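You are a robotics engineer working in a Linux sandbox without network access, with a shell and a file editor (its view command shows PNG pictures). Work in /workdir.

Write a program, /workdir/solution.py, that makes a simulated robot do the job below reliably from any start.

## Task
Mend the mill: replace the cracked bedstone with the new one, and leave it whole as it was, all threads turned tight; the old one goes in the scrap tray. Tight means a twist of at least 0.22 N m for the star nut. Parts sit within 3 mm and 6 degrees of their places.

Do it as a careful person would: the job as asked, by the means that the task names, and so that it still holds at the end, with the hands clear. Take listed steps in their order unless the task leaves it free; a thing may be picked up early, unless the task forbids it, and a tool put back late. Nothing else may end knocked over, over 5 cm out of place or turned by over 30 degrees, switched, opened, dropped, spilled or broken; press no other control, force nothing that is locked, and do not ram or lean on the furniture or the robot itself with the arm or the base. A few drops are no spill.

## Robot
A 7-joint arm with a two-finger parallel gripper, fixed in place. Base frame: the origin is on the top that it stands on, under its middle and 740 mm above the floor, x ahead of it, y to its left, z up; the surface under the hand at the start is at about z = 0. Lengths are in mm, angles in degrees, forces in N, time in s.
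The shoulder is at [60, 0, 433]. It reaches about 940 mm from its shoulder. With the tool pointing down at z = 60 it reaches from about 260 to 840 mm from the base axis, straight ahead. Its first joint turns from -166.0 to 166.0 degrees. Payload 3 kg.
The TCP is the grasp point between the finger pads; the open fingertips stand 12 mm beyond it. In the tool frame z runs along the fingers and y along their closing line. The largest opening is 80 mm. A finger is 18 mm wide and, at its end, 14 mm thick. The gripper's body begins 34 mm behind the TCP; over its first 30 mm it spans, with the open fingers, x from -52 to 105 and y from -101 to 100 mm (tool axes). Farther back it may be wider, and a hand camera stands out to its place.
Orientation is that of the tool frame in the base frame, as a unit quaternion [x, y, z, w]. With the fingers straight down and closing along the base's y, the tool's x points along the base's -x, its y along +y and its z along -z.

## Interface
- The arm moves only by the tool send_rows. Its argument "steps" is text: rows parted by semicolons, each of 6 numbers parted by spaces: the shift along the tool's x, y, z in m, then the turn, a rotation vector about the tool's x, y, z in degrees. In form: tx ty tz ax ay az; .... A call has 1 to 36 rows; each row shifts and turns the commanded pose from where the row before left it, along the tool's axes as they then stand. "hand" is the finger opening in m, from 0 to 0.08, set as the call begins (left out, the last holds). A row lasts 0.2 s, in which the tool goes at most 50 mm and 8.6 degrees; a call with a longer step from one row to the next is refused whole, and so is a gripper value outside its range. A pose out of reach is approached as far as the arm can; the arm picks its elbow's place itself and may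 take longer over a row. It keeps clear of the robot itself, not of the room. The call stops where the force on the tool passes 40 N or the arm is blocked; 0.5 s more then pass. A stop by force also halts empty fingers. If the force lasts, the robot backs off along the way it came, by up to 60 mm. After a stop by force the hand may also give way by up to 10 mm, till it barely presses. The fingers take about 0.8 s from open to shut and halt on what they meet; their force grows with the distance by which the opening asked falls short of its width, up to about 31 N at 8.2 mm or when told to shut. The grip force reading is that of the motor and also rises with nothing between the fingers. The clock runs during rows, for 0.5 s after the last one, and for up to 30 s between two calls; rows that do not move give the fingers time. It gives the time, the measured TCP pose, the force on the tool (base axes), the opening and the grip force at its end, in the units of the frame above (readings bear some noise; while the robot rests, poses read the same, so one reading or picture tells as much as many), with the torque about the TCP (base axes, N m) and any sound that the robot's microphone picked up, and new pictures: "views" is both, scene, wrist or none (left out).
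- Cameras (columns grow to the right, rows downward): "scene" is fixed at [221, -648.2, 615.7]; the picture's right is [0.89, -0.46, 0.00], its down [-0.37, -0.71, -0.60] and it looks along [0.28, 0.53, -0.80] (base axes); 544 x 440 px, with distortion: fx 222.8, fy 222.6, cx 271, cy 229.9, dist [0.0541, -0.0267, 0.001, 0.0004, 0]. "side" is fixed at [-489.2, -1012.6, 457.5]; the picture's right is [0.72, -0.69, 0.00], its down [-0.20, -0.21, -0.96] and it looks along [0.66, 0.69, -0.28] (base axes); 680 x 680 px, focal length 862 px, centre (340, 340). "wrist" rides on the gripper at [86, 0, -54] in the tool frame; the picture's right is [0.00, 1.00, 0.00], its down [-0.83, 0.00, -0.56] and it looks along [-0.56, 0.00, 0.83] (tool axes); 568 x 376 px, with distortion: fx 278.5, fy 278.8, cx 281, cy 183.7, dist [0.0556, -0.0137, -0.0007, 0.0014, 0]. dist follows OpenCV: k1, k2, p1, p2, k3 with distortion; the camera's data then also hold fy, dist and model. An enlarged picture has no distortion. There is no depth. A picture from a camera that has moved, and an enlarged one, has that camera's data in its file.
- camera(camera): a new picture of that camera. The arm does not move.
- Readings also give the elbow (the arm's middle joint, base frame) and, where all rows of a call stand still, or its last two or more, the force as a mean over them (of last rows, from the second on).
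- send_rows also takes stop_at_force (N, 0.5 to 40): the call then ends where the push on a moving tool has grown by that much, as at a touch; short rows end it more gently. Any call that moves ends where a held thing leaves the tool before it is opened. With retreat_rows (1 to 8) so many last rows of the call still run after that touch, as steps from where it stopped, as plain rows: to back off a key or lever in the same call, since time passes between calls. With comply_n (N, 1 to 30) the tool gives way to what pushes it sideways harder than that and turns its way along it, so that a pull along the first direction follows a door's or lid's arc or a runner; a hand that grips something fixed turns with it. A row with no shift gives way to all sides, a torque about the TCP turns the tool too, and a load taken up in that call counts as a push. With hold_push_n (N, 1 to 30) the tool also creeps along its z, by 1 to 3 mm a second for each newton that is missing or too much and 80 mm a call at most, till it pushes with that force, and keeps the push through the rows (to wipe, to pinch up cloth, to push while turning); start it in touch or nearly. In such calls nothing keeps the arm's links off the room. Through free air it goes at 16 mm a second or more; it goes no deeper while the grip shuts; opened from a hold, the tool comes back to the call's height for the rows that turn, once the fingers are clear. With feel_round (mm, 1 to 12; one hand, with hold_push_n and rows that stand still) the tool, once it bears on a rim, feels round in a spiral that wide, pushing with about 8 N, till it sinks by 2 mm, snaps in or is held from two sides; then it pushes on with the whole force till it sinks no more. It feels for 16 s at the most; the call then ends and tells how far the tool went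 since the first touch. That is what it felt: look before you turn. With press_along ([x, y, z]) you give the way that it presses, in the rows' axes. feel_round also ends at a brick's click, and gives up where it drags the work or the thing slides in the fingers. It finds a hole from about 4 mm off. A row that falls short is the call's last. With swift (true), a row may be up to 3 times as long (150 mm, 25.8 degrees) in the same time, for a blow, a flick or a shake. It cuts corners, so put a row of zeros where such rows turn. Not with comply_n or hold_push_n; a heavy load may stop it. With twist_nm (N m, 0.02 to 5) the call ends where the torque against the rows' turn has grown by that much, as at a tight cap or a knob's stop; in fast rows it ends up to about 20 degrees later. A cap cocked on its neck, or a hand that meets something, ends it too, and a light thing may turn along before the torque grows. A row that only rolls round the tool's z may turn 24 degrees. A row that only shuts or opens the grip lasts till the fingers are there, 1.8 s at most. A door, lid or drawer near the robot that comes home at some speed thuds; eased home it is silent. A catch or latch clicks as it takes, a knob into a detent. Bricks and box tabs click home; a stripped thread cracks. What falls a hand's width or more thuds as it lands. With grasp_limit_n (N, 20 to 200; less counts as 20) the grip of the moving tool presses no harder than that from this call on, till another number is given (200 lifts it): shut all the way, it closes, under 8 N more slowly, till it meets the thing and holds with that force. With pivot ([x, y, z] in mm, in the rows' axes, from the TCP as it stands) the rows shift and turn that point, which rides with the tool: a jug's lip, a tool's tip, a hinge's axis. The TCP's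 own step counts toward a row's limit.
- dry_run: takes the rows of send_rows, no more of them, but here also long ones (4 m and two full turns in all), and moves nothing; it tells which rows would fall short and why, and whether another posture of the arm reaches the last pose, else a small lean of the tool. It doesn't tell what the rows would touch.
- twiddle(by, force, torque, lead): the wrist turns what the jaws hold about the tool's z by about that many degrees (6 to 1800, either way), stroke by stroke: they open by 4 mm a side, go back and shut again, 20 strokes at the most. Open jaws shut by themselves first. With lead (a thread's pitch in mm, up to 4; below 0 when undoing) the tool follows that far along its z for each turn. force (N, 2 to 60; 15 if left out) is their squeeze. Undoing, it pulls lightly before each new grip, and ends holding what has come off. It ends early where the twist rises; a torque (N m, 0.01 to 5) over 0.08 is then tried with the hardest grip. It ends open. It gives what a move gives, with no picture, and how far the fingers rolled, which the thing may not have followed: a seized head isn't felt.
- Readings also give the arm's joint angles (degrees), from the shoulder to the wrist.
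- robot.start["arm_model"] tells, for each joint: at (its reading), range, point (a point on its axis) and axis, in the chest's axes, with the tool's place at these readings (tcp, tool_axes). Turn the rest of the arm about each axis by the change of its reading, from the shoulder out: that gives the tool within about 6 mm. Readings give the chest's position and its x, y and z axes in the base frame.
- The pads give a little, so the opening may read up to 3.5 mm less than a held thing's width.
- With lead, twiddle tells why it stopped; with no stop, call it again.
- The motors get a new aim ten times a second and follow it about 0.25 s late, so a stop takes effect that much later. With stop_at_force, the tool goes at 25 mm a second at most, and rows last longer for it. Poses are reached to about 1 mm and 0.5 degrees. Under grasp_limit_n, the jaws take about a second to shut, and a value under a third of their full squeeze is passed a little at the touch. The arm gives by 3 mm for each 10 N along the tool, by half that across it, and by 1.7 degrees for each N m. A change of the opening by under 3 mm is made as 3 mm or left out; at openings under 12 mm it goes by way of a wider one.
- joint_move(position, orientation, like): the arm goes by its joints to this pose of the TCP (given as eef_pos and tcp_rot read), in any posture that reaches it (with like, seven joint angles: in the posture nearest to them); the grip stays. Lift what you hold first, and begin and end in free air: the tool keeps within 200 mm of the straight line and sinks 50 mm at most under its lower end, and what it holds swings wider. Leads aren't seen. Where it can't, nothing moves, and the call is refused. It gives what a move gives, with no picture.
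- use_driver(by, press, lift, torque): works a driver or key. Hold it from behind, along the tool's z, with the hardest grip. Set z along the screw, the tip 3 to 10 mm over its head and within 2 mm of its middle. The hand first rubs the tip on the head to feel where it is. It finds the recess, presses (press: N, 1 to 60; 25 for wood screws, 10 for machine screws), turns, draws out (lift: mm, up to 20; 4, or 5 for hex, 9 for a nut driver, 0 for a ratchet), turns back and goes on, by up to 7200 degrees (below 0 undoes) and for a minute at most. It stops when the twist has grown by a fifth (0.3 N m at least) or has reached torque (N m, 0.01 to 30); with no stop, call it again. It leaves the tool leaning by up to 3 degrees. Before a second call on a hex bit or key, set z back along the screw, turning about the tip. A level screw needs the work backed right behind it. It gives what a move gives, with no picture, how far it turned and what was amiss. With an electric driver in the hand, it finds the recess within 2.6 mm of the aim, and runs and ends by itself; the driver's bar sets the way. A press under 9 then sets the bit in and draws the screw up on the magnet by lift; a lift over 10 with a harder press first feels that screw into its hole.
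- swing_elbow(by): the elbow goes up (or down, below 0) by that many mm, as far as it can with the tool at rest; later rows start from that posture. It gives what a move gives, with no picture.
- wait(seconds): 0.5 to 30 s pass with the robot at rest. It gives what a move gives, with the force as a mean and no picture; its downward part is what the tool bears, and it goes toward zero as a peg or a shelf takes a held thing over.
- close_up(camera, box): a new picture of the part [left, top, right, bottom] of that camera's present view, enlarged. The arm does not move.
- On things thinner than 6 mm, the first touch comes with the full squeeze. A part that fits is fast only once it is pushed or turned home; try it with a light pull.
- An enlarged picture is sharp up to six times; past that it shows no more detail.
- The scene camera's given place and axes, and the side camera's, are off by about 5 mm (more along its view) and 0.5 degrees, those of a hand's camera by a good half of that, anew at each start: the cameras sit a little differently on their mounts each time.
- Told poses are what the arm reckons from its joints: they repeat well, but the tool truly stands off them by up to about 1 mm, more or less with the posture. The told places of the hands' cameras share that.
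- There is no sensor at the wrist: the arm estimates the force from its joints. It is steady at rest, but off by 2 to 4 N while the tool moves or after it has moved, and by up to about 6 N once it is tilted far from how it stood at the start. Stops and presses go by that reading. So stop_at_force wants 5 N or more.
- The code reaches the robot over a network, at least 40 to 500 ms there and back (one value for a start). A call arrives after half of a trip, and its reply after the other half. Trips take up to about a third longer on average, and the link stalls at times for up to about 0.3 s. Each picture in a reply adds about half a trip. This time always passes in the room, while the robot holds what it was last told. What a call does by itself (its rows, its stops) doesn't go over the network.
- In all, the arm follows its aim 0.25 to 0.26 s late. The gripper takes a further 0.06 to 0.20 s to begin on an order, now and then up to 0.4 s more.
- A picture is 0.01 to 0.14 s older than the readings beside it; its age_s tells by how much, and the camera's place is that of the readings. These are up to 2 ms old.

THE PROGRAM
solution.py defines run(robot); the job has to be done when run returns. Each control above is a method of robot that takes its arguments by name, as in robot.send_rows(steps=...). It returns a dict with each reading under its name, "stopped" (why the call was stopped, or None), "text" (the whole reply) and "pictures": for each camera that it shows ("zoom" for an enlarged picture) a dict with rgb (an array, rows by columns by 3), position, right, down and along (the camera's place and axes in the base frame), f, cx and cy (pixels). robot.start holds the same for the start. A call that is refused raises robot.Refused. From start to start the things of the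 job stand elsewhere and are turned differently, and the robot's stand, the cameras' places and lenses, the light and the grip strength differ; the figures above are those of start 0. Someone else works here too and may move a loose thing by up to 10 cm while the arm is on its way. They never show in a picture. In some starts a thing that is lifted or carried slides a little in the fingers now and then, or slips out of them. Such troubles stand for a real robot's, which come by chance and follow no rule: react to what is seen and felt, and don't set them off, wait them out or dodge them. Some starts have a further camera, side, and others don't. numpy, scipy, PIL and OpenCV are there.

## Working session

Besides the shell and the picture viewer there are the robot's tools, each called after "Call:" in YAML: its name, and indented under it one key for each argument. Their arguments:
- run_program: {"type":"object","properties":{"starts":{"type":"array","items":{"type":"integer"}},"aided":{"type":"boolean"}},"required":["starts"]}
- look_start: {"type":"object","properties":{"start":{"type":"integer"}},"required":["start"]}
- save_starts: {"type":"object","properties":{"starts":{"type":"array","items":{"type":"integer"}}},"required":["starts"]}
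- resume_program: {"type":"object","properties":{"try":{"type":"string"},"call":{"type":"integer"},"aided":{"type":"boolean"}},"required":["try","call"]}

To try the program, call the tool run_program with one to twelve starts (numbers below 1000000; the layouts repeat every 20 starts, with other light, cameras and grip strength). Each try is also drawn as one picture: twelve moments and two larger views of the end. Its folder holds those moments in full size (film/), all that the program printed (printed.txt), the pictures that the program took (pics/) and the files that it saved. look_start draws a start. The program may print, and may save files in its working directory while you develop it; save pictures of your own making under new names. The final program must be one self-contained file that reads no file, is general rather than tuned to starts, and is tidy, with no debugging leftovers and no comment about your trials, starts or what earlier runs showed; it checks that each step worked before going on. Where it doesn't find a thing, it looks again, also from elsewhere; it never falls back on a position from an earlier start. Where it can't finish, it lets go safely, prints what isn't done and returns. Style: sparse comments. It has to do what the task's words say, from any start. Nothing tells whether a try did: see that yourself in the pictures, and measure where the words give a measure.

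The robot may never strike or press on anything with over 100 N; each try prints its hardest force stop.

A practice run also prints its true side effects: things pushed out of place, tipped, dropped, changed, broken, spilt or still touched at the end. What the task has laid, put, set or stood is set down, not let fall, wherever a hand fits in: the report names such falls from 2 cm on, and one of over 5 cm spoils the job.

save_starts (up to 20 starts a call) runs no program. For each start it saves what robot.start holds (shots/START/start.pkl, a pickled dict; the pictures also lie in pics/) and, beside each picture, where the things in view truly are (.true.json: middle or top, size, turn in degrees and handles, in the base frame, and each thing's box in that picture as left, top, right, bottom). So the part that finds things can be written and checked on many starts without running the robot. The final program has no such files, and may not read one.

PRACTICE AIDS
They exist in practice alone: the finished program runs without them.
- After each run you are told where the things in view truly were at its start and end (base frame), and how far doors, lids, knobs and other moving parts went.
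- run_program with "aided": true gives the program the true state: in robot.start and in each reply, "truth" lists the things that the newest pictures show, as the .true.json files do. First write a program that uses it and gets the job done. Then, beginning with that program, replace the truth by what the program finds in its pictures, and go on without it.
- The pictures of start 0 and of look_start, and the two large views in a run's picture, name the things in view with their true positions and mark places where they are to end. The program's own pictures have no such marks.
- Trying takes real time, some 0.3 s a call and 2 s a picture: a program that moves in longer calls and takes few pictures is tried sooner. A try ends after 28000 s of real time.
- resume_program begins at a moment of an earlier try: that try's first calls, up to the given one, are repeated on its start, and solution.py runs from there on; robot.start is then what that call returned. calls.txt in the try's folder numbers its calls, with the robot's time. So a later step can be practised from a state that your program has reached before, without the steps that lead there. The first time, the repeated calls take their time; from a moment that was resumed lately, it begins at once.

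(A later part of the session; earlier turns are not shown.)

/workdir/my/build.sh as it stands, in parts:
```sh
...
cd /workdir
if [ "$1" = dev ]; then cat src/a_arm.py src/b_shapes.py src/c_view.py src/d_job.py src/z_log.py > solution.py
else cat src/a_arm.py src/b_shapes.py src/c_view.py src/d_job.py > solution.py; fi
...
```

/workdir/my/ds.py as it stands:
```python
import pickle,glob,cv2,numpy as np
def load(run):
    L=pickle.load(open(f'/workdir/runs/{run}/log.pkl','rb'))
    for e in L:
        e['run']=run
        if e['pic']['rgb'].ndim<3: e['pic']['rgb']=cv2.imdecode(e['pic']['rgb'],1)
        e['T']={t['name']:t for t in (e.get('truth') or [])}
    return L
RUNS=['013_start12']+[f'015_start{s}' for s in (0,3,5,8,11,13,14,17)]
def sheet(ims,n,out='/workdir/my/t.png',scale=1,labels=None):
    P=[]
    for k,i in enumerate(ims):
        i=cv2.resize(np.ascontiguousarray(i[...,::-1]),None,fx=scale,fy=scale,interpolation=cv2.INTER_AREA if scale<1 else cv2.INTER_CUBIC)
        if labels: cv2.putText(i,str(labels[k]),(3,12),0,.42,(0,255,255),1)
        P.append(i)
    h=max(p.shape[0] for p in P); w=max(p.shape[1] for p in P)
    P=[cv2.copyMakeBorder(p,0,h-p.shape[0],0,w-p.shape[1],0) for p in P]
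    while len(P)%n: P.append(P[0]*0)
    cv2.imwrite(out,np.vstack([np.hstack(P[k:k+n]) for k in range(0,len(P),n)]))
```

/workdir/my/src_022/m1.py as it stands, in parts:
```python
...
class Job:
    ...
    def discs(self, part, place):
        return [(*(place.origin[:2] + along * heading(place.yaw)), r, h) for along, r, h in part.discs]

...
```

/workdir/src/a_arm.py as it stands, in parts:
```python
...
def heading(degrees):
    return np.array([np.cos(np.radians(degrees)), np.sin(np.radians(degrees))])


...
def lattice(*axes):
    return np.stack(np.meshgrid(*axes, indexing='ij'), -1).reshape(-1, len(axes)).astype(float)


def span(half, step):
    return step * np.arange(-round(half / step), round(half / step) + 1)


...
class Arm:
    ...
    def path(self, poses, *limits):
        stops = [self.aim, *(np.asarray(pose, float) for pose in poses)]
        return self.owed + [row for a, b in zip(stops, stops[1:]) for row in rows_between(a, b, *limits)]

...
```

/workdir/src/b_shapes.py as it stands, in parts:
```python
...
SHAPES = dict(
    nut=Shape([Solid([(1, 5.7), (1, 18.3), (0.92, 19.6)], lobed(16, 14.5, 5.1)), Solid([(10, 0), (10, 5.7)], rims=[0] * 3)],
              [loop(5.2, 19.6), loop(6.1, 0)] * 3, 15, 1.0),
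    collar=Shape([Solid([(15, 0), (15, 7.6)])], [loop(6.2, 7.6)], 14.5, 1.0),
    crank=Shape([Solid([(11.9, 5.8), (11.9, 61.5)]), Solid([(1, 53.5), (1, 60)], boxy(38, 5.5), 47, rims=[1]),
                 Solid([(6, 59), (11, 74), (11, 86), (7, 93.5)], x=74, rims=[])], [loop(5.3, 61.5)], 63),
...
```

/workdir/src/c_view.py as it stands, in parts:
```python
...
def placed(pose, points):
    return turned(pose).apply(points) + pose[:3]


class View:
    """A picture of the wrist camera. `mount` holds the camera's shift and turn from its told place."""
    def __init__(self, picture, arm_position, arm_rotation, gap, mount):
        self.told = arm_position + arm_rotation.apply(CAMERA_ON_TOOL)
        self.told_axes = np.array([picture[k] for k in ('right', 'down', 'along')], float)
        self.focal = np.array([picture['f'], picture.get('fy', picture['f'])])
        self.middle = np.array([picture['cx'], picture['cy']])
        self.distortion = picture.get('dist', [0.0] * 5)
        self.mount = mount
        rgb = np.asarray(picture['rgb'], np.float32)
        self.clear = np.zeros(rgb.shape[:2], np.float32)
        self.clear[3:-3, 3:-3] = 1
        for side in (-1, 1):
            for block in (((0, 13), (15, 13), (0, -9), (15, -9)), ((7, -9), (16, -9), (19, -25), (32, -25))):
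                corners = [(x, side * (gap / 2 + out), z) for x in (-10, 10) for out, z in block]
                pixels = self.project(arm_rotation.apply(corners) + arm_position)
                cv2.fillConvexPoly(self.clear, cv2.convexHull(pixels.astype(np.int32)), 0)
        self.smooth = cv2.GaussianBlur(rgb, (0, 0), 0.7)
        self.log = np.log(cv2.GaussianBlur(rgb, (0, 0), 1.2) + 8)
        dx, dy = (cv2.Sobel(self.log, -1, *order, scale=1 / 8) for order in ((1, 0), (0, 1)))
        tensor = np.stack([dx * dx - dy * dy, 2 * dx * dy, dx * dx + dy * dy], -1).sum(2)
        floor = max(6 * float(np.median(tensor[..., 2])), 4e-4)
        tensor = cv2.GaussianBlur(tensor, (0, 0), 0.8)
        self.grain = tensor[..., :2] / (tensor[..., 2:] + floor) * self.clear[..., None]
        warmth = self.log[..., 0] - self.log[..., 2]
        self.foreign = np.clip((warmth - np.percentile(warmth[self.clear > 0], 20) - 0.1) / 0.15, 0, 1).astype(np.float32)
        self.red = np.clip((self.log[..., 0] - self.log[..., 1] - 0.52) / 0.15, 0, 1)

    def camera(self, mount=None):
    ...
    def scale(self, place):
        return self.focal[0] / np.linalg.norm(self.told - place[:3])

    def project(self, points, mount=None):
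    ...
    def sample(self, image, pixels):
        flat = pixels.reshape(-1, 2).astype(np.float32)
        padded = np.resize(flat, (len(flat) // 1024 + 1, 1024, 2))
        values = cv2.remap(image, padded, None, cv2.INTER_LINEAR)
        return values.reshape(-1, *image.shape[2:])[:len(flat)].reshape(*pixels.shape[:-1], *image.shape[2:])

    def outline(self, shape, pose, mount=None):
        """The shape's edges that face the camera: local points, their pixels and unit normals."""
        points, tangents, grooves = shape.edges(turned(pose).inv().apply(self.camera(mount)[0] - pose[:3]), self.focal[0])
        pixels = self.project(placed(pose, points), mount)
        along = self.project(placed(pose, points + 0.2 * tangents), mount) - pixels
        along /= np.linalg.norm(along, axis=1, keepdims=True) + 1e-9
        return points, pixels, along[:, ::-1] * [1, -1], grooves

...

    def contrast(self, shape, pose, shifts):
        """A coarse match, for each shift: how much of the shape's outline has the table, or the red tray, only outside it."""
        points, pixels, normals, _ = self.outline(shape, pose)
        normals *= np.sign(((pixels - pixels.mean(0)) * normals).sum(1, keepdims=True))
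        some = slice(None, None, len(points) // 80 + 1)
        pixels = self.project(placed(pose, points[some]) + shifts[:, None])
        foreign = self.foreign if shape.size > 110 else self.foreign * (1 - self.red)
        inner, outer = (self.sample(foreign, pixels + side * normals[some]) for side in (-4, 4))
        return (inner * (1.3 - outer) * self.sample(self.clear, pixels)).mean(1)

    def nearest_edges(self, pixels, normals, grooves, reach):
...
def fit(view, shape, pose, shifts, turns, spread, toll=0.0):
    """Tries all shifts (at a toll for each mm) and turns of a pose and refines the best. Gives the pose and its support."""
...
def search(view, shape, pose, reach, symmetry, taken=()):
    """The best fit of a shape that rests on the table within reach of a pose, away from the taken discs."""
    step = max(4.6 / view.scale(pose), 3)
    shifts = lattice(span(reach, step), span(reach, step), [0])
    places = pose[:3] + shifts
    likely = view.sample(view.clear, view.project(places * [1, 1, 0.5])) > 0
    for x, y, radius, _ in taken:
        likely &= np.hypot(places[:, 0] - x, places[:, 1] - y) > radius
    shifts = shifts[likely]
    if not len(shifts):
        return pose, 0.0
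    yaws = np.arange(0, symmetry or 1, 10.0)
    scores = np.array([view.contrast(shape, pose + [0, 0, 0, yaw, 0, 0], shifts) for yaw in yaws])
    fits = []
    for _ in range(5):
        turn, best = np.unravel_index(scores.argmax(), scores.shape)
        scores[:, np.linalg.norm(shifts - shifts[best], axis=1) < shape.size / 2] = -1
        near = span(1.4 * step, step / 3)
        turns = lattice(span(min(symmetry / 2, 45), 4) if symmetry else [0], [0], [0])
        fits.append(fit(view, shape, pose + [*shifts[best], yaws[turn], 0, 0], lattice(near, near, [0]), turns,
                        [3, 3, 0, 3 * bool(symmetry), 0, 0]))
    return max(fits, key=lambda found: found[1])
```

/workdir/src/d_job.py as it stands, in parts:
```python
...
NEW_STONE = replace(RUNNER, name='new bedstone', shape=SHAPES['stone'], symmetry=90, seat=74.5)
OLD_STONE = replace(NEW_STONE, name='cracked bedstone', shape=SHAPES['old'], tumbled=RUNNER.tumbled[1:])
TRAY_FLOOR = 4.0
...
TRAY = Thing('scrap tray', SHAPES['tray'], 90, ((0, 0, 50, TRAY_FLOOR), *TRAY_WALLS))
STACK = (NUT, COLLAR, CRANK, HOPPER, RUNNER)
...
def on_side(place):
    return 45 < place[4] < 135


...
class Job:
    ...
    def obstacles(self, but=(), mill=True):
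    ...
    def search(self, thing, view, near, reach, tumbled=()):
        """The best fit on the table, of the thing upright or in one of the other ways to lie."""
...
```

```bash
cd /workdir && cut -c1-170 runs/038_start213/trace.txt | grep -v "s step\|s views" | head -90; python -c "
import sys; sys.path.insert(0,'my')
from ds import *
L=load('038_start213')
sheet([e['pic']['rgb'] for e in L[:16]],4,scale=.6,labels=range(16))
"
```

```text
> find star nut
  PIC 0
  SEARCH nut [126.9,192.5,15.0,239.6,0.0,0.0] support 0.24 ERR [-271.1,-266.5,-8.0] yaw 29.6 true tilt 90
  SEARCH nut [170.9,410.5,4.6,196.4,180.0,0.0] support 0.21 ERR [-227.1,-48.5,-8.4] yaw -13.6 true tilt 90
  SEARCH nut [118.4,368.1,17.7,558.9,90.0,30.0] support 0.44 ERR [-274.9,-89.2,-0.3] yaw 18.9 true tilt 90
  PIC 1 zoom
  SEARCH nut [101.6,362.4,15.0,208.8,0.0,0.0] support 0.07 ERR [-296.4,-96.6,-8.0] yaw -1.2 true tilt 90
  SEARCH nut [100.5,363.6,4.6,209.9,180.0,0.0] support 0.07 ERR [-297.5,-95.4,-8.4] yaw -0.1 true tilt 90
  SEARCH nut [132.5,376.4,17.7,549.9,90.0,30.0] support 0.40 ERR [-260.6,-81.8,-0.3] yaw 9.9 true tilt 90
  PIC 2
  SEARCH nut [94.3,356.4,15.0,201.4,0.0,0.0] support 0.32 ERR [-303.7,-102.6,-8.0] yaw -8.6 true tilt 90
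  SEARCH nut [89.5,361.7,4.6,192.0,180.0,0.0] support 0.44 ERR [-308.5,-97.3,-8.4] yaw -18.0 true tilt 90
  SEARCH nut [98.8,364.6,17.7,386.5,90.0,30.0] support 0.35 ERR [-303.7,-96.7,-0.3] yaw 26.5 true tilt 90
  PIC 3 zoom
  SEARCH nut [90.5,352.0,15.0,208.5,0.0,0.0] support 0.21 ERR [-307.5,-107.0,-8.0] yaw -1.5 true tilt 90
  SEARCH nut [85.0,362.2,4.6,200.0,180.0,0.0] support 0.37 ERR [-313.0,-96.8,-8.4] yaw -10.0 true tilt 90
  SEARCH nut [105.7,369.8,17.7,258.0,90.0,30.0] support 0.25 ERR [-291.2,-84.3,-0.3] yaw 18.0 true tilt 90
  PIC 4
  SEARCH nut [57.7,356.9,15.0,223.1,0.0,0.0] support 0.37 ERR [-340.3,-102.1,-8.0] yaw 13.1 true tilt 90
  SEARCH nut [390.3,467.6,4.6,215.3,180.0,0.0] support 0.29 ERR [-7.7,8.6,-8.4] yaw 5.3 true tilt 90
  SEARCH nut [80.3,326.4,17.7,442.5,90.0,30.0] support 0.53 ERR [-318.3,-137.5,-0.3] yaw 22.5 true tilt 90
  PIC 5 zoom
  SEARCH nut [89.0,347.1,15.0,117.8,0.0,0.0] support 0.13 ERR [-309.0,-111.9,-8.0] yaw 27.8 true tilt 90
  SEARCH nut [81.9,325.2,4.6,90.1,180.0,0.0] support 0.17 ERR [-316.1,-133.8,-8.4] yaw 0.1 true tilt 90
  SEARCH nut [81.6,326.4,17.7,84.3,90.0,30.0] support 0.54 ERR [-316.9,-137.6,-0.3] yaw 24.3 true tilt 90
  PIC 6
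  SEARCH nut [84.4,337.4,15.0,178.5,0.0,0.0] support 0.26 ERR [-313.6,-121.6,-8.0] yaw 28.5 true tilt 90
  SEARCH nut [393.6,469.2,4.6,210.4,180.0,0.0] support 0.30 ERR [-4.4,10.2,-8.4] yaw 0.4 true tilt 90
  SEARCH nut [411.7,271.7,17.7,311.2,90.0,30.0] support 0.37 ERR [10.4,-183.5,-0.3] yaw 11.2 true tilt 90
  PIC 7
  SEARCH nut [393.0,464.7,15.0,241.1,0.0,0.0] support 0.24 ERR [-5.0,5.7,-8.0] yaw -28.9 true tilt 90
  SEARCH nut [79.6,311.0,4.6,192.4,180.0,0.0] support 0.24 ERR [-318.4,-148.0,-8.4] yaw -17.6 true tilt 90
  SEARCH nut [124.1,361.4,17.7,477.5,90.0,30.0] support 0.68 ERR [-271.6,-102.1,-0.3] yaw -2.5 true tilt 90
  PIC 8 zoom
  SEARCH nut [126.9,365.9,15.0,143.7,0.0,0.0] support 0.10 ERR [-271.1,-93.1,-8.0] yaw -6.3 true tilt 90
  SEARCH nut [99.0,359.3,4.6,117.0,180.0,0.0] support 0.10 ERR [-299.0,-99.7,-8.4] yaw 27.0 true tilt 90
  SEARCH nut [105.1,372.0,17.7,128.4,90.0,30.0] support 0.29 ERR [-289.8,-90.9,-0.3] yaw 8.4 true tilt 90
  PIC 9
  SEARCH nut [397.7,457.6,15.0,201.6,0.0,0.0] support 0.34 ERR [-0.3,-1.4,-8.0] yaw -8.4 true tilt 90
  SEARCH nut [402.0,461.5,4.6,197.0,180.0,0.0] support 0.37 ERR [4.0,2.5,-8.4] yaw -13.0 true tilt 90
  SEARCH nut [241.3,410.5,17.7,496.2,90.0,30.0] support 0.71 ERR [-153.1,-52.0,-0.3] yaw 16.2 true tilt 90
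  PIC 10 zoom
  SEARCH nut [222.5,396.5,15.0,168.1,0.0,0.0] support 0.14 ERR [-175.5,-62.5,-8.0] yaw 18.1 true tilt 90
  SEARCH nut [264.2,397.7,4.6,198.0,180.0,0.0] support 0.15 ERR [-133.8,-61.3,-8.4] yaw -12.0 true tilt 90
  SEARCH nut [251.8,407.7,17.7,315.2,90.0,30.0] support 0.59 ERR [-149.8,-47.8,-0.3] yaw 15.2 true tilt 90
< find None [251.8,407.7,17.7,315.2,90.0,30.0]
> refit star nut
  > pick star nut
    > approach star nut
      > reachable ([248.1,411.3,17.7,225.2,-2.0])
      < reachable [248.1,411.3,17.7,225.2,-2.0] 
      257s stop_at_force [248.1,411.3,130.9,225.2,-2.0] e [0.6,0.1,0.0] F [0.4,-0.6,2.0] Tz -0.07 gap 59.2 sw 21 stopped in row 4: the force on the tool changed by as muc
      258s stop_at_force [248.1,411.3,130.8,225.2,-2.0] e [0.6,0.2,0.0] F [-0.2,-1.3,1.7] Tz -0.07 gap 59.2 sw 21 stopped in row 1: the force on the tool changed by as mu
    < approach False 
    260s move [248.1,411.3,190.8,225.2,-2.0] e [0.4,-0.7,0.6] F [0.6,0.1,0.2] Tz 0.0 gap 59.2 sw 16 
    > locate star nut
      > find star nut
        PIC 11
        SEARCH nut [390.2,311.8,15.0,342.3,0.0,0.0] support 0.28 ERR [-7.8,-147.2,-8.0] yaw 12.3 true tilt 90
        SEARCH nut [386.0,461.9,4.6,366.3,180.0,0.0] support 0.30 ERR [-12.0,2.9,-8.4] yaw -23.7 true tilt 90
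        SEARCH nut [225.0,395.4,17.7,517.2,90.0,30.0] support 0.41 ERR [-168.4,-65.5,-0.3] yaw -22.8 true tilt 90
        PIC 12
        SEARCH nut [393.6,457.9,15.0,311.2,0.0,0.0] support 0.36 ERR [-4.4,-1.1,-8.0] yaw -18.8 true tilt 90
        SEARCH nut [396.9,462.8,4.6,304.8,180.0,0.0] support 0.32 ERR [-1.1,3.8,-8.4] yaw -25.2 true tilt 90
        SEARCH nut [328.0,415.5,17.7,431.0,90.0,30.0] support 0.49 ERR [-71.6,-48.2,-0.3] yaw 11.0 true tilt 90
        PIC 13 zoom
        SEARCH nut [342.3,413.6,15.0,490.8,0.0,0.0] support 0.18 ERR [-55.7,-45.4,-8.0] yaw -19.2 true tilt 90
        SEARCH nut [345.3,408.3,4.6,492.0,180.0,0.0] support 0.17 ERR [-52.7,-50.7,-8.4] yaw -18.0 true tilt 90
        SEARCH nut [309.5,421.1,17.7,430.6,90.0,30.0] support 0.51 ERR [-90.2,-42.6,-0.3] yaw 10.6 true tilt 90
        PIC 14
        SEARCH nut [57.5,356.8,15.0,345.8,0.0,0.0] support 0.41 ERR [-340.5,-102.2,-8.0] yaw 15.8 true tilt 90
        SEARCH nut [399.0,462.5,4.6,383.8,180.0,0.0] support 0.34 ERR [1.0,3.5,-8.4] yaw -6.2 true tilt 90
        SEARCH nut [80.6,326.6,17.7,441.4,90.0,30.0] support 0.59 ERR [-318.1,-137.3,-0.3] yaw 21.4 true tilt 90
        PIC 15 zoom
        SEARCH nut [57.5,344.6,15.0,520.2,0.0,0.0] support 0.21 ERR [-340.5,-114.4,-8.0] yaw 10.2 true tilt 90
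        SEARCH nut [79.7,321.8,4.6,489.8,180.0,0.0] support 0.14 ERR [-318.3,-137.2,-8.4] yaw -20.2 true tilt 90
        SEARCH nut [83.7,326.1,17.7,440.9,90.0,30.0] support 0.54 ERR [-315.1,-137.8,-0.3] yaw 20.9 true tilt 90
        PIC 16
        SEARCH nut [84.2,336.9,15.0,363.4,0.0,0.0] support 0.26 ERR [-313.8,-122.1,-8.0] yaw -26.6 true tilt 90
        SEARCH nut [394.2,470.4,4.6,329.8,180.0,0.0] support 0.31 ERR [-3.8,11.4,-8.4] yaw -0.2 true tilt 90
        SEARCH nut [377.5,480.6,17.7,703.3,90.0,30.0] support 0.64 ERR [-25.3,23.0,-0.3] yaw -16.7 true tilt 90
        PIC 17 zoom
        SEARCH nut [392.8,458.0,15.0,357.7,0.0,0.0] support 0.23 ERR [-5.2,-1.0,-8.0] yaw 27.7 true tilt 90
        SEARCH nut [399.0,471.7,4.6,366.2,180.0,0.0] support 0.26 ERR [1.0,12.7,-8.4] yaw -23.8 true tilt 90
        SEARCH nut [392.9,479.6,17.7,342.5,90.0,30.0] support 0.52 ERR [-9.8,22.1,-0.3] yaw -17.5 true tilt 90
        PIC 18
        SEARCH nut [75.2,255.0,15.0,328.8,0.0,0.0] support 0.23 ERR [-322.8,-204.0,-8.0] yaw -1.2 true tilt 90
        SEARCH nut [386.8,464.9,4.6,350.2,180.0,0.0] support 0.27 ERR [-11.2,5.9,-8.4] yaw 20.2 true tilt 90
        SEARCH nut [398.2,464.7,17.7,420.5,90.0,30.0] support 0.33 ERR [-2.3,1.4,-0.3] yaw 0.5 true tilt 90
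        PIC 19
```

View /workdir/my/t.png

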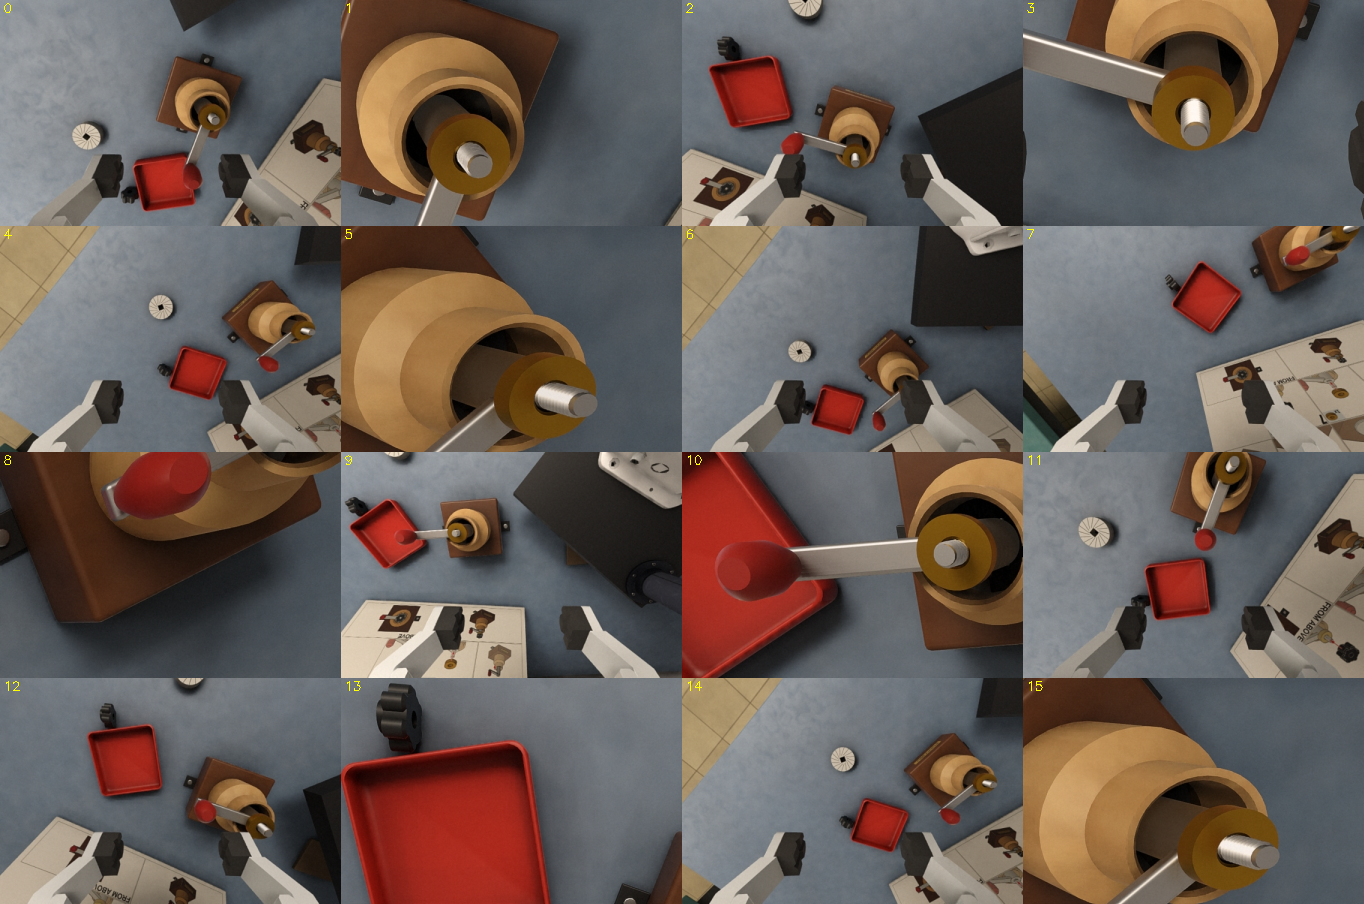

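```bash
cd /workdir && cat > my/t33.py <<'EOF'
import sys; sys.path.insert(0,'/workdir/my')
from ds import *
exec(''.join(open(f'/workdir/src/{f}').read() for f in ('a_arm.py','b_shapes.py','c_view.py','d_job.py')))
def view(e): return View(e['pic'],np.array(e['eef']),Rotation.from_quat(e['rot']),e['gap'],e['mount'])
if __name__=='__main__':
    ims=[]
    for run in ['038_start213','033_start139','035_start139','036_start200','036_start201','037_start221','037_start215']:
        L=load(run); Z=[e for e in L if e['tag']=='zoom']
        if run.startswith('038'): Z=[L[12],L[13]]
        elif run.startswith('033'): Z=Z[2:5:2]
        else: Z=Z[:1]
        for e in Z:
            v=view(e); m=v.foreign*(1-v.red)
            ims+=[e['pic']['rgb'],np.uint8(255*np.dstack([m]*3))]
    sheet(ims,6,scale=.4)
EOF
python my/t33.py
```

```text
(no output)
```

View /workdir/my/t.png

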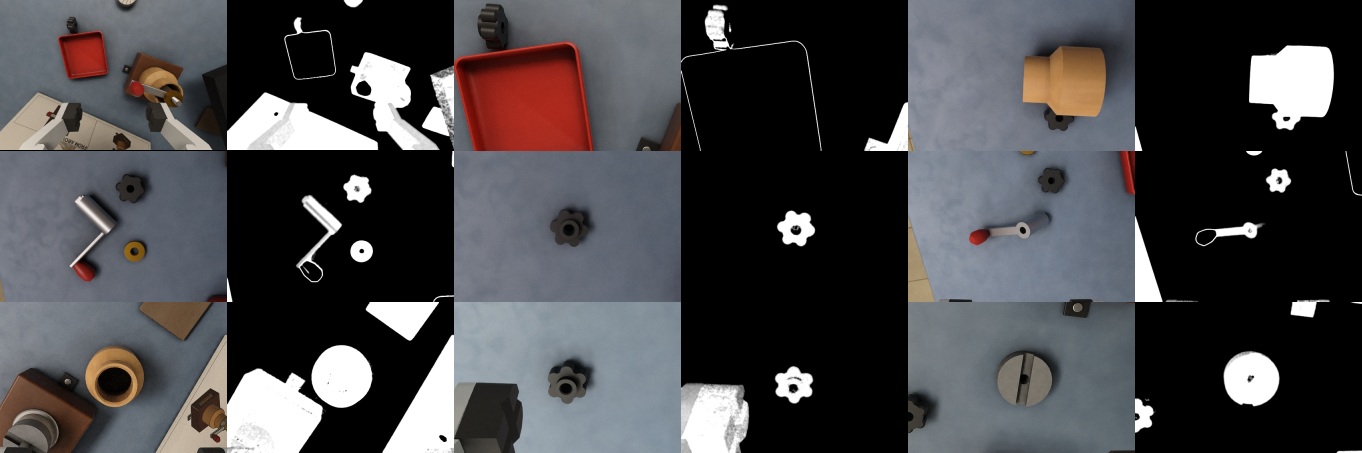

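```bash
cd /workdir && python - <<'EOF'
def sub(f,a,b,n=1):
    s=open(f).read(); assert s.count(a)==n,(a,s.count(a)); open(f,'w').write(s.replace(a,b))
c='src/c_view.py'; d='src/d_job.py'
sub(c,"""        self.red = np.clip((self.log[..., 0] - self.log[..., 1] - 0.52) / 0.15, 0, 1)
""","""        self.red = cv2.dilate(np.uint8(self.log[..., 0] - self.log[..., 1] > 0.6), np.ones((7, 7)))
""")
sub(c,'''    def contrast(self, shape, pose, shifts):
        """A coarse match, for each shift: how much of the shape's outline has the table, or the red tray, only outside it."""
''','''    def figure(self, shape):
        """What stands out from the ground. For the small parts, the red tray is ground like the table."""
        return self.foreign if shape.size > 90 else self.foreign * (1 - self.red)

    def contrast(self, shape, pose, shifts):
        """A coarse match, for each shift: how much of the shape's outline has ground outside it and not inside."""
''')
sub(c,"""        foreign = self.foreign if shape.size > 110 else self.foreign * (1 - self.red)
        inner, outer = (self.sample(foreign, pixels + side * normals[some]) for side in (-4, 4))
        return (inner * (1.3 - outer) * self.sample(self.clear, pixels)).mean(1)
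""","""        inner, outer = (self.sample(self.figure(shape), pixels + side * normals[some]) for side in (-4, 4))
        return (inner * (1.3 - outer) * self.sample(self.clear, pixels)).mean(1)

    def cover(self, shape, pose):
        \"\"\"How well the shape's silhouette covers something that has ground all round it (1 at best).\"\"\"
        outside = np.ones(self.clear.shape, np.uint8)
        for solid in shape.solids:
            loops = [self.project(placed(pose, line - shape.origin)) for line in solid.loops]
            for low, high in zip(loops, loops[1:]):
                cv2.fillConvexPoly(outside, cv2.convexHull(np.int32(np.r_[low, high] + 0.5)), 0)
        away, figure = cv2.distanceTransform(outside, cv2.DIST_L2, 5), self.figure(shape) * self.clear
        ring = (away > 1.5) & (away < 2.5 + 5 * self.scale(pose))
        return figure[away == 0].sum() / max((away == 0).sum(), 1) - figure[ring].sum() / max(self.clear[ring].sum(), 1)
""")
sub(c,'''    """The best fit of a shape that rests on the table within reach of a pose, away from the taken discs."""''',
      '''    """The best fit of a shape that rests on the table within reach of a pose, away from the taken discs, and its score."""''')
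sub(c,"""        fits.append(fit(view, shape, pose + [*shifts[best], yaws[turn], 0, 0], lattice(near, near, [0]), turns,
                        [3, 3, 0, 3 * bool(symmetry), 0, 0]))
""","""        found, support = fit(view, shape, pose + [*shifts[best], yaws[turn], 0, 0], lattice(near, near, [0]), turns,
                             [3, 3, 0, 3 * bool(symmetry), 0, 0])
        fits.append((found, support if shape is SHAPES['mill'] else (support + view.cover(shape, found)) / 2))
""")
EOF
cat > my/t34.py <<'EOF'
import sys,os; sys.path.insert(0,'/workdir/my')
from t33 import *
from multiprocessing import Pool
cv2.setNumThreads(1)
TH={t.name:t for t in (*STACK,OLD_STONE,NEW_STONE,TRAY)}
KEY={[k for k,s in SHAPES.items() if s is t.shape][0]:t for t in TH.values()}
TN=dict(nut=('star nut',5),collar=('brass collar',10.5),crank=('mill crank',0),hopper=('mill hopper',44),runner=('runner stone',11),stone=('new bedstone',11),old=('cracked bedstone',11),tray=('scrap tray',0))
BASE={'038_start213':('037_start213',2)}
def work(a):
    run,i=a
    L=load(run); e=L[i]; k=e['fits'][0][0]; thing=KEY[k]
    t=e['T'].get(TN[k][0])
    if not t: return None
    if run in BASE or not os.path.exists(f'/workdir/runs/{run}/snaps.pkl') or 'start139' in run:
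        r,ix=BASE.get(run,('023_start139',6)); S=pickle.load(open(f'/workdir/runs/{r}/snaps.pkl','rb')); s=[s for s in S if s['index']==ix][0]
    else: s=[s for s in pickle.load(open(f'/workdir/runs/{run}/snaps.pkl','rb')) if s['clock']<=e['clock']][-1]
    if s['mill'] is None: return None
    j=Job.__new__(Job); j.mill=s['mill']; j.clutter=s['clutter']; j.places={TH[n]:p for n,p in s['places'].items()}
    c=np.array(t.get('centre') or t['top']); v=view(e); zoom=e['tag']=='zoom'
    px=v.project(c[None])[0]; vis=v.sample(v.clear,px[None])[0]>0
    near=np.array([*(c[:2]+([-8,5] if zoom else [-40,30])),0,0,0,0]); reach=thing.shape.size/2+(40 if k=='crank' else 0) if zoom else 300
    if zoom and not vis: near[:2]=e['fits'][0][1][:2]
    taken=[d for d in j.obstacles(but=(thing,)) if d[3]!=TRAY_FLOOR]
    out=[]
    for h,tilt,tw,toll in ((thing.rest,thing.rest_tilt,0,0),*thing.tumbled):
        g=np.array([*near[:2],h,0,tilt,tw]); p,sc=search(v,thing.shape,g,reach,360 if on_side(g) else thing.symmetry,taken)
        cc=placed(p,[37,0,-16] if k=='crank' else [0,0,-TN[k][1]]); cov=v.cover(thing.shape,p)
        out.append('%d: %.2f (s%.2f c%.2f) e%.0f'%(tilt,sc,2*sc-cov,cov,np.hypot(*(cc-c)[:2])))
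    return f"{run} {i} {k} {'Z' if zoom else 'w'} tilt {t.get('tilt')} {'' if vis else 'HIDDEN'} | "+' | '.join(out)
if __name__=='__main__':
    jobs=[]
    for run in sys.argv[1:]:
        run=run.split('/')[-1]; L=load(run)
        jobs+=[(run,i) for i,e in enumerate(L) if e['tag'] in('zoom','look_down_on') and e['fits'] and e['fits'][0][0] in TN and (i>6 or run.startswith(('038','04')) or '139' in run) and e['fits'][0][0]!='tray']
    with Pool(os.cpu_count()) as P:
        for r in P.imap(work,jobs):
            r and print(r,flush=True)
EOF
nproc; time OMP_NUM_THREADS=1 python my/t34.py runs/038_* runs/03[135]_start139 runs/036_start20[0149] runs/037_start2{13,15,21} 2>&1 | cut -c1-175
```

```text
2
038_start213 0 nut w tilt 90  | 0: 0.29 (s0.10 c0.47) e181 | 180: 0.37 (s0.39 c0.35) e10 | 90: 0.49 (s0.34 c0.65) e180
038_start213 1 nut Z tilt 90 HIDDEN | 0: 0.21 (s0.16 c0.27) e330 | 180: 0.11 (s0.12 c0.11) e335 | 90: 0.28 (s0.31 c0.24) e334
038_start213 2 nut w tilt 90  | 0: 0.24 (s0.32 c0.17) e321 | 180: 0.36 (s0.44 c0.27) e323 | 90: 0.33 (s0.49 c0.16) e337
038_start213 3 nut Z tilt 90 HIDDEN | 0: 0.23 (s0.19 c0.28) e326 | 180: 0.32 (s0.37 c0.27) e328 | 90: 0.25 (s0.28 c0.21) e325
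038_start213 4 nut w tilt 90  | 0: 0.36 (s0.37 c0.36) e355 | 180: 0.28 (s0.30 c0.25) e11 | 90: 0.40 (s0.41 c0.39) e1
038_start213 5 nut Z tilt 90 HIDDEN | 0: 0.19 (s0.13 c0.24) e352 | 180: 0.13 (s0.10 c0.17) e353 | 90: 0.38 (s0.52 c0.24) e346
038_start213 6 nut w tilt 90  | 0: 0.26 (s0.26 c0.27) e336 | 180: 0.34 (s0.24 c0.44) e328 | 90: 0.37 (s0.32 c0.42) e181
038_start213 7 nut w tilt 90  | 0: 0.27 (s0.23 c0.31) e8 | 180: 0.33 (s0.25 c0.42) e3 | 90: 0.59 (s0.53 c0.66) e1
038_start213 8 nut Z tilt 90 HIDDEN | 0: 0.13 (s0.12 c0.14) e289 | 180: 0.12 (s0.08 c0.17) e286 | 90: 0.33 (s0.50 c0.17) e286
038_start213 9 nut w tilt 90  | 0: 0.33 (s0.33 c0.34) e1 | 180: 0.36 (s0.38 c0.34) e5 | 90: 0.64 (s0.71 c0.58) e162
038_start213 10 nut Z tilt 90 HIDDEN | 0: 0.21 (s0.12 c0.31) e162 | 180: 0.23 (s0.14 c0.32) e165 | 90: 0.52 (s0.52 c0.53) e163
038_start213 11 nut w tilt 90 HIDDEN | 0: 0.31 (s0.15 c0.47) e246 | 180: 0.24 (s0.05 c0.42) e251 | 90: 0.33 (s0.50 c0.16) e277
038_start213 12 nut w tilt 90  | 0: 0.37 (s0.37 c0.37) e4 | 180: 0.35 (s0.32 c0.37) e4 | 90: 0.51 (s0.46 c0.55) e1
038_start213 13 nut Z tilt 90  | 0: 0.27 (s0.26 c0.27) e4 | 180: 0.34 (s0.32 c0.35) e4 | 90: 0.32 (s0.45 c0.19) e13
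038_start213 14 nut w tilt 90  | 0: 0.38 (s0.40 c0.36) e355 | 180: 0.35 (s0.36 c0.34) e6 | 90: 0.41 (s0.42 c0.41) e0
038_start213 15 nut Z tilt 90 HIDDEN | 0: 0.29 (s0.22 c0.35) e357 | 180: 0.24 (s0.20 c0.29) e367 | 90: 0.36 (s0.54 c0.19) e344
038_start213 16 nut w tilt 90  | 0: 0.24 (s0.25 c0.24) e377 | 180: 0.30 (s0.27 c0.32) e335 | 90: 0.42 (s0.40 c0.43) e183
038_start213 17 nut Z tilt 90  | 0: 0.25 (s0.17 c0.33) e9 | 180: 0.25 (s0.25 c0.26) e13 | 90: 0.38 (s0.49 c0.27) e14
038_start213 18 nut w tilt 90  | 0: 0.26 (s0.21 c0.32) e8 | 180: 0.30 (s0.26 c0.34) e7 | 90: 0.59 (s0.53 c0.64) e1
038_start213 19 nut w tilt 90  | 0: 0.34 (s0.35 c0.33) e2 | 180: 0.36 (s0.37 c0.36) e9 | 90: 0.63 (s0.64 c0.62) e157
038_start213 20 nut Z tilt 90 HIDDEN | 0: 0.21 (s0.08 c0.34) e152 | 180: 0.23 (s0.14 c0.32) e166 | 90: 0.62 (s0.60 c0.65) e157
031_start139 2 stone w tilt 180  | 0: 0.92 (s0.88 c0.97) e0 | 180: 0.93 (s0.88 c0.97) e0 | 90: 0.49 (s0.55 c0.44) e142
031_start139 3 stone Z tilt 180  | 0: 0.77 (s0.59 c0.96) e1 | 180: 0.96 (s0.96 c0.96) e1 | 90: 0.38 (s0.35 c0.41) e19
031_start139 6 stone w tilt 0  | 0: 0.92 (s0.87 c0.97) e1 | 180: 0.92 (s0.87 c0.97) e1 | 90: 0.48 (s0.57 c0.40) e148
031_start139 7 stone Z tilt 0  | 0: 0.95 (s0.94 c0.96) e1 | 180: 0.94 (s0.93 c0.96) e1 | 90: 0.42 (s0.46 c0.38) e20
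033_start139 2 runner w tilt 180  | 0: 0.73 (s0.58 c0.87) e1 | 180: 0.85 (s0.83 c0.87) e1 | 90: 0.51 (s0.63 c0.38) e235
033_start139 3 runner Z tilt 180  | 0: 0.79 (s0.68 c0.91) e1 | 180: 0.92 (s0.92 c0.91) e1 | 90: 0.35 (s0.34 c0.36) e18
033_start139 6 runner w tilt 0  | 0: 0.81 (s0.76 c0.86) e0 | 180: 0.79 (s0.73 c0.86) e0 | 90: 0.48 (s0.52 c0.44) e173
033_start139 7 runner Z tilt 0  | 0: 0.89 (s0.88 c0.91) e1 | 180: 0.87 (s0.84 c0.91) e1 | 90: 0.33 (s0.33 c0.32) e13
033_start139 14 hopper w tilt 90  | 0: 0.35 (s0.24 c0.46) e27 | 90: 0.72 (s0.63 c0.82) e1
033_start139 15 hopper Z tilt 90  | 0: 0.37 (s0.23 c0.50) e15 | 90: 0.42 (s0.31 c0.52) e14
033_start139 18 hopper w tilt 0  | 0: 0.93 (s0.89 c0.96) e1 | 90: 0.44 (s0.29 c0.60) e18
033_start139 19 hopper Z tilt 0  | 0: 0.95 (s0.93 c0.97) e1 | 90: 0.37 (s0.25 c0.48) e12
033_start139 26 crank w tilt 90  | 35: 0.36 (s0.30 c0.42) e8 | 90: 0.27 (s0.32 c0.22) e290 | 90: 0.49 (s0.59 c0.40) e9
033_start139 27 crank Z tilt 90  | 35: 0.35 (s0.24 c0.46) e44 | 90: 0.23 (s0.25 c0.21) e52 | 90: 0.64 (s0.60 c0.68) e2
035_start139 2 nut w tilt 180  | 0: 0.59 (s0.48 c0.70) e1 | 180: 0.64 (s0.55 c0.72) e1 | 90: 0.39 (s0.45 c0.32) e224
035_start139 3 nut Z tilt 180  | 0: 0.69 (s0.62 c0.75) e1 | 180: 0.75 (s0.73 c0.77) e1 | 90: 0.34 (s0.30 c0.38) e13
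035_start139 6 nut w tilt 0  | 0: 0.70 (s0.71 c0.70) e1 | 180: 0.67 (s0.62 c0.72) e1 | 90: 0.44 (s0.55 c0.32) e227
035_start139 7 nut Z tilt 0  | 0: 0.75 (s0.76 c0.73) e1 | 180: 0.63 (s0.51 c0.74) e1 | 90: 0.42 (s0.28 c0.55) e6
036_start200 42 crank w tilt 35  | 35: 0.66 (s0.71 c0.62) e1 | 90: 0.22 (s0.34 c0.09) e19 | 90: 0.28 (s0.37 c0.18) e206
036_start200 43 crank Z tilt 35  | 35: 0.68 (s0.72 c0.63) e1 | 90: 0.24 (s0.21 c0.26) e18 | 90: 0.22 (s0.32 c0.12) e21
036_start201 37 hopper w tilt 0  | 0: 0.89 (s0.87 c0.91) e1 | 90: 0.44 (s0.34 c0.54) e17
036_start201 38 hopper Z tilt 0  | 0: 0.91 (s0.86 c0.96) e1 | 90: 0.30 (s0.19 c0.41) e1
036_start204 33 runner w tilt 0  | 0: 0.86 (s0.86 c0.87) e1 | 180: 0.86 (s0.86 c0.87) e1 | 90: 0.52 (s0.44 c0.60) e271
036_start204 34 runner Z tilt 0  | 0: 0.88 (s0.91 c0.85) e0 | 180: 0.87 (s0.89 c0.85) e0 | 90: 0.36 (s0.38 c0.34) e19
036_start209 46 collar w tilt 0  | 0: 0.95 (s0.94 c0.96) e0
037_start213 10 nut w tilt 90  | 0: 0.30 (s0.10 c0.49) e180 | 180: 0.35 (s0.37 c0.32) e9 | 90: 0.45 (s0.32 c0.58) e179
037_start213 11 nut Z tilt 90 HIDDEN | 0: 0.09 (s0.15 c0.04) e335 | 180: -0.02 (s0.07 c-0.10) e356 | 90: 0.23 (s0.53 c-0.08) e336
037_start213 13 collar w tilt 180  | 0: 0.95 (s0.92 c0.97) e1
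037_start215 32 runner w tilt 0  | 0: 0.84 (s0.84 c0.83) e1 | 180: 0.80 (s0.76 c0.83) e1 | 90: 0.54 (s0.54 c0.53) e145
037_start215 33 runner Z tilt 0  | 0: 0.78 (s0.63 c0.92) e1 | 180: 0.83 (s0.73 c0.92) e1 | 90: 0.38 (s0.37 c0.39) e12
037_start221 53 nut w tilt 180  | 0: 0.59 (s0.54 c0.63) e2 | 180: 0.61 (s0.57 c0.66) e0 | 90: 0.45 (s0.41 c0.48) e14
037_start221 54 nut Z tilt 180  | 0: 0.62 (s0.62 c0.63) e2 | 180: 0.66 (s0.68 c0.64) e1 | 90: 0.36 (s0.38 c0.34) e12
037_start221 57 nut w tilt 180  | 0: 0.61 (s0.55 c0.67) e1 | 180: 0.65 (s0.60 c0.69) e1 | 90: 0.40 (s0.32 c0.48) e7
037_start221 58 nut Z tilt 180  | 0: 0.69 (s0.65 c0.73) e1 | 180: 0.74 (s0.73 c0.75) e1 | 90: 0.38 (s0.33 c0.42) e5
037_start221 61 nut w tilt 0  | 0: 0.67 (s0.69 c0.64) e0 | 180: 0.63 (s0.61 c0.66) e1 | 90: 0.41 (s0.34 c0.48) e8
037_start221 62 nut Z tilt 0  | 0: 0.73 (s0.76 c0.70) e1 | 180: 0.59 (s0.47 c0.72) e1 | 90: 0.41 (s0.28 c0.54) e5
real	2m9.161s
user	4m0.678s
sys	0m12.155s
```

```bash
cd /workdir && cat > my/t35.py <<'EOF'
from t33 import *
L=load('038_start213'); ims=[]
for i in (13,17,12,18):
    e=L[i]; v=view(e); sh=SHAPES['nut']
    best=None
    for yaw in (60,240):
        p=np.array([398,459,17.7,yaw,90,30.]); p[:2]+=5*heading(yaw)
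        p,s=fit(v,sh,p,lattice(span(3,.5),span(3,.5),[0]),lattice(span(6,2),[0],[0]),[3,3,0,3,0,0]); c=v.cover(sh,p); print(i,p.round(1),round(s,2),round(c,2))
        if best is None or s+c>best[0]: best=s+c,p
    p=best[1]; _,px,_,_=v.outline(sh,p); k=v.scale(p); r=int(32*k); cx,cy=px.mean(0).astype(int)
    def crop(im): return cv2.resize(cv2.getRectSubPix(im,(2*r,2*r),(int(cx),int(cy))),(300,300),interpolation=cv2.INTER_CUBIC)
    a=crop(np.uint8(np.clip(e['pic']['rgb']*1.8,0,255))); b=a.copy()
    for q in (px-[cx,cy]+r)*300/(2*r): cv2.circle(b,tuple(np.int32(q)),1,(0,255,0),-1)
    ims+=[a,b,crop(np.uint8(255*np.dstack([v.figure(sh)]*3)))]
sheet(ims,6,scale=.75)
EOF
cd my && python t35.py
```

```text
13 [398.  460.2  17.7  60.8  90.   30. ] 0.36 0.48
13 [394.6 454.4  17.7 239.9  90.   30. ] 0.6 0.5
17 [397.9 461.3  17.7  59.9  90.   30. ] 0.29 0.25
17 [394.8 455.7  17.7 240.7  90.   30. ] 0.58 0.26
12 [399.2 460.8  17.7  54.5  90.   30. ] 0.29 0.53
12 [395.  454.5  17.7 240.2  90.   30. ] 0.46 0.55
18 [398.9 464.4  17.7  60.3  90.   30. ] 0.32 0.6
18 [394.2 455.   17.7 239.8  90.   30. ] 0.53 0.65
```

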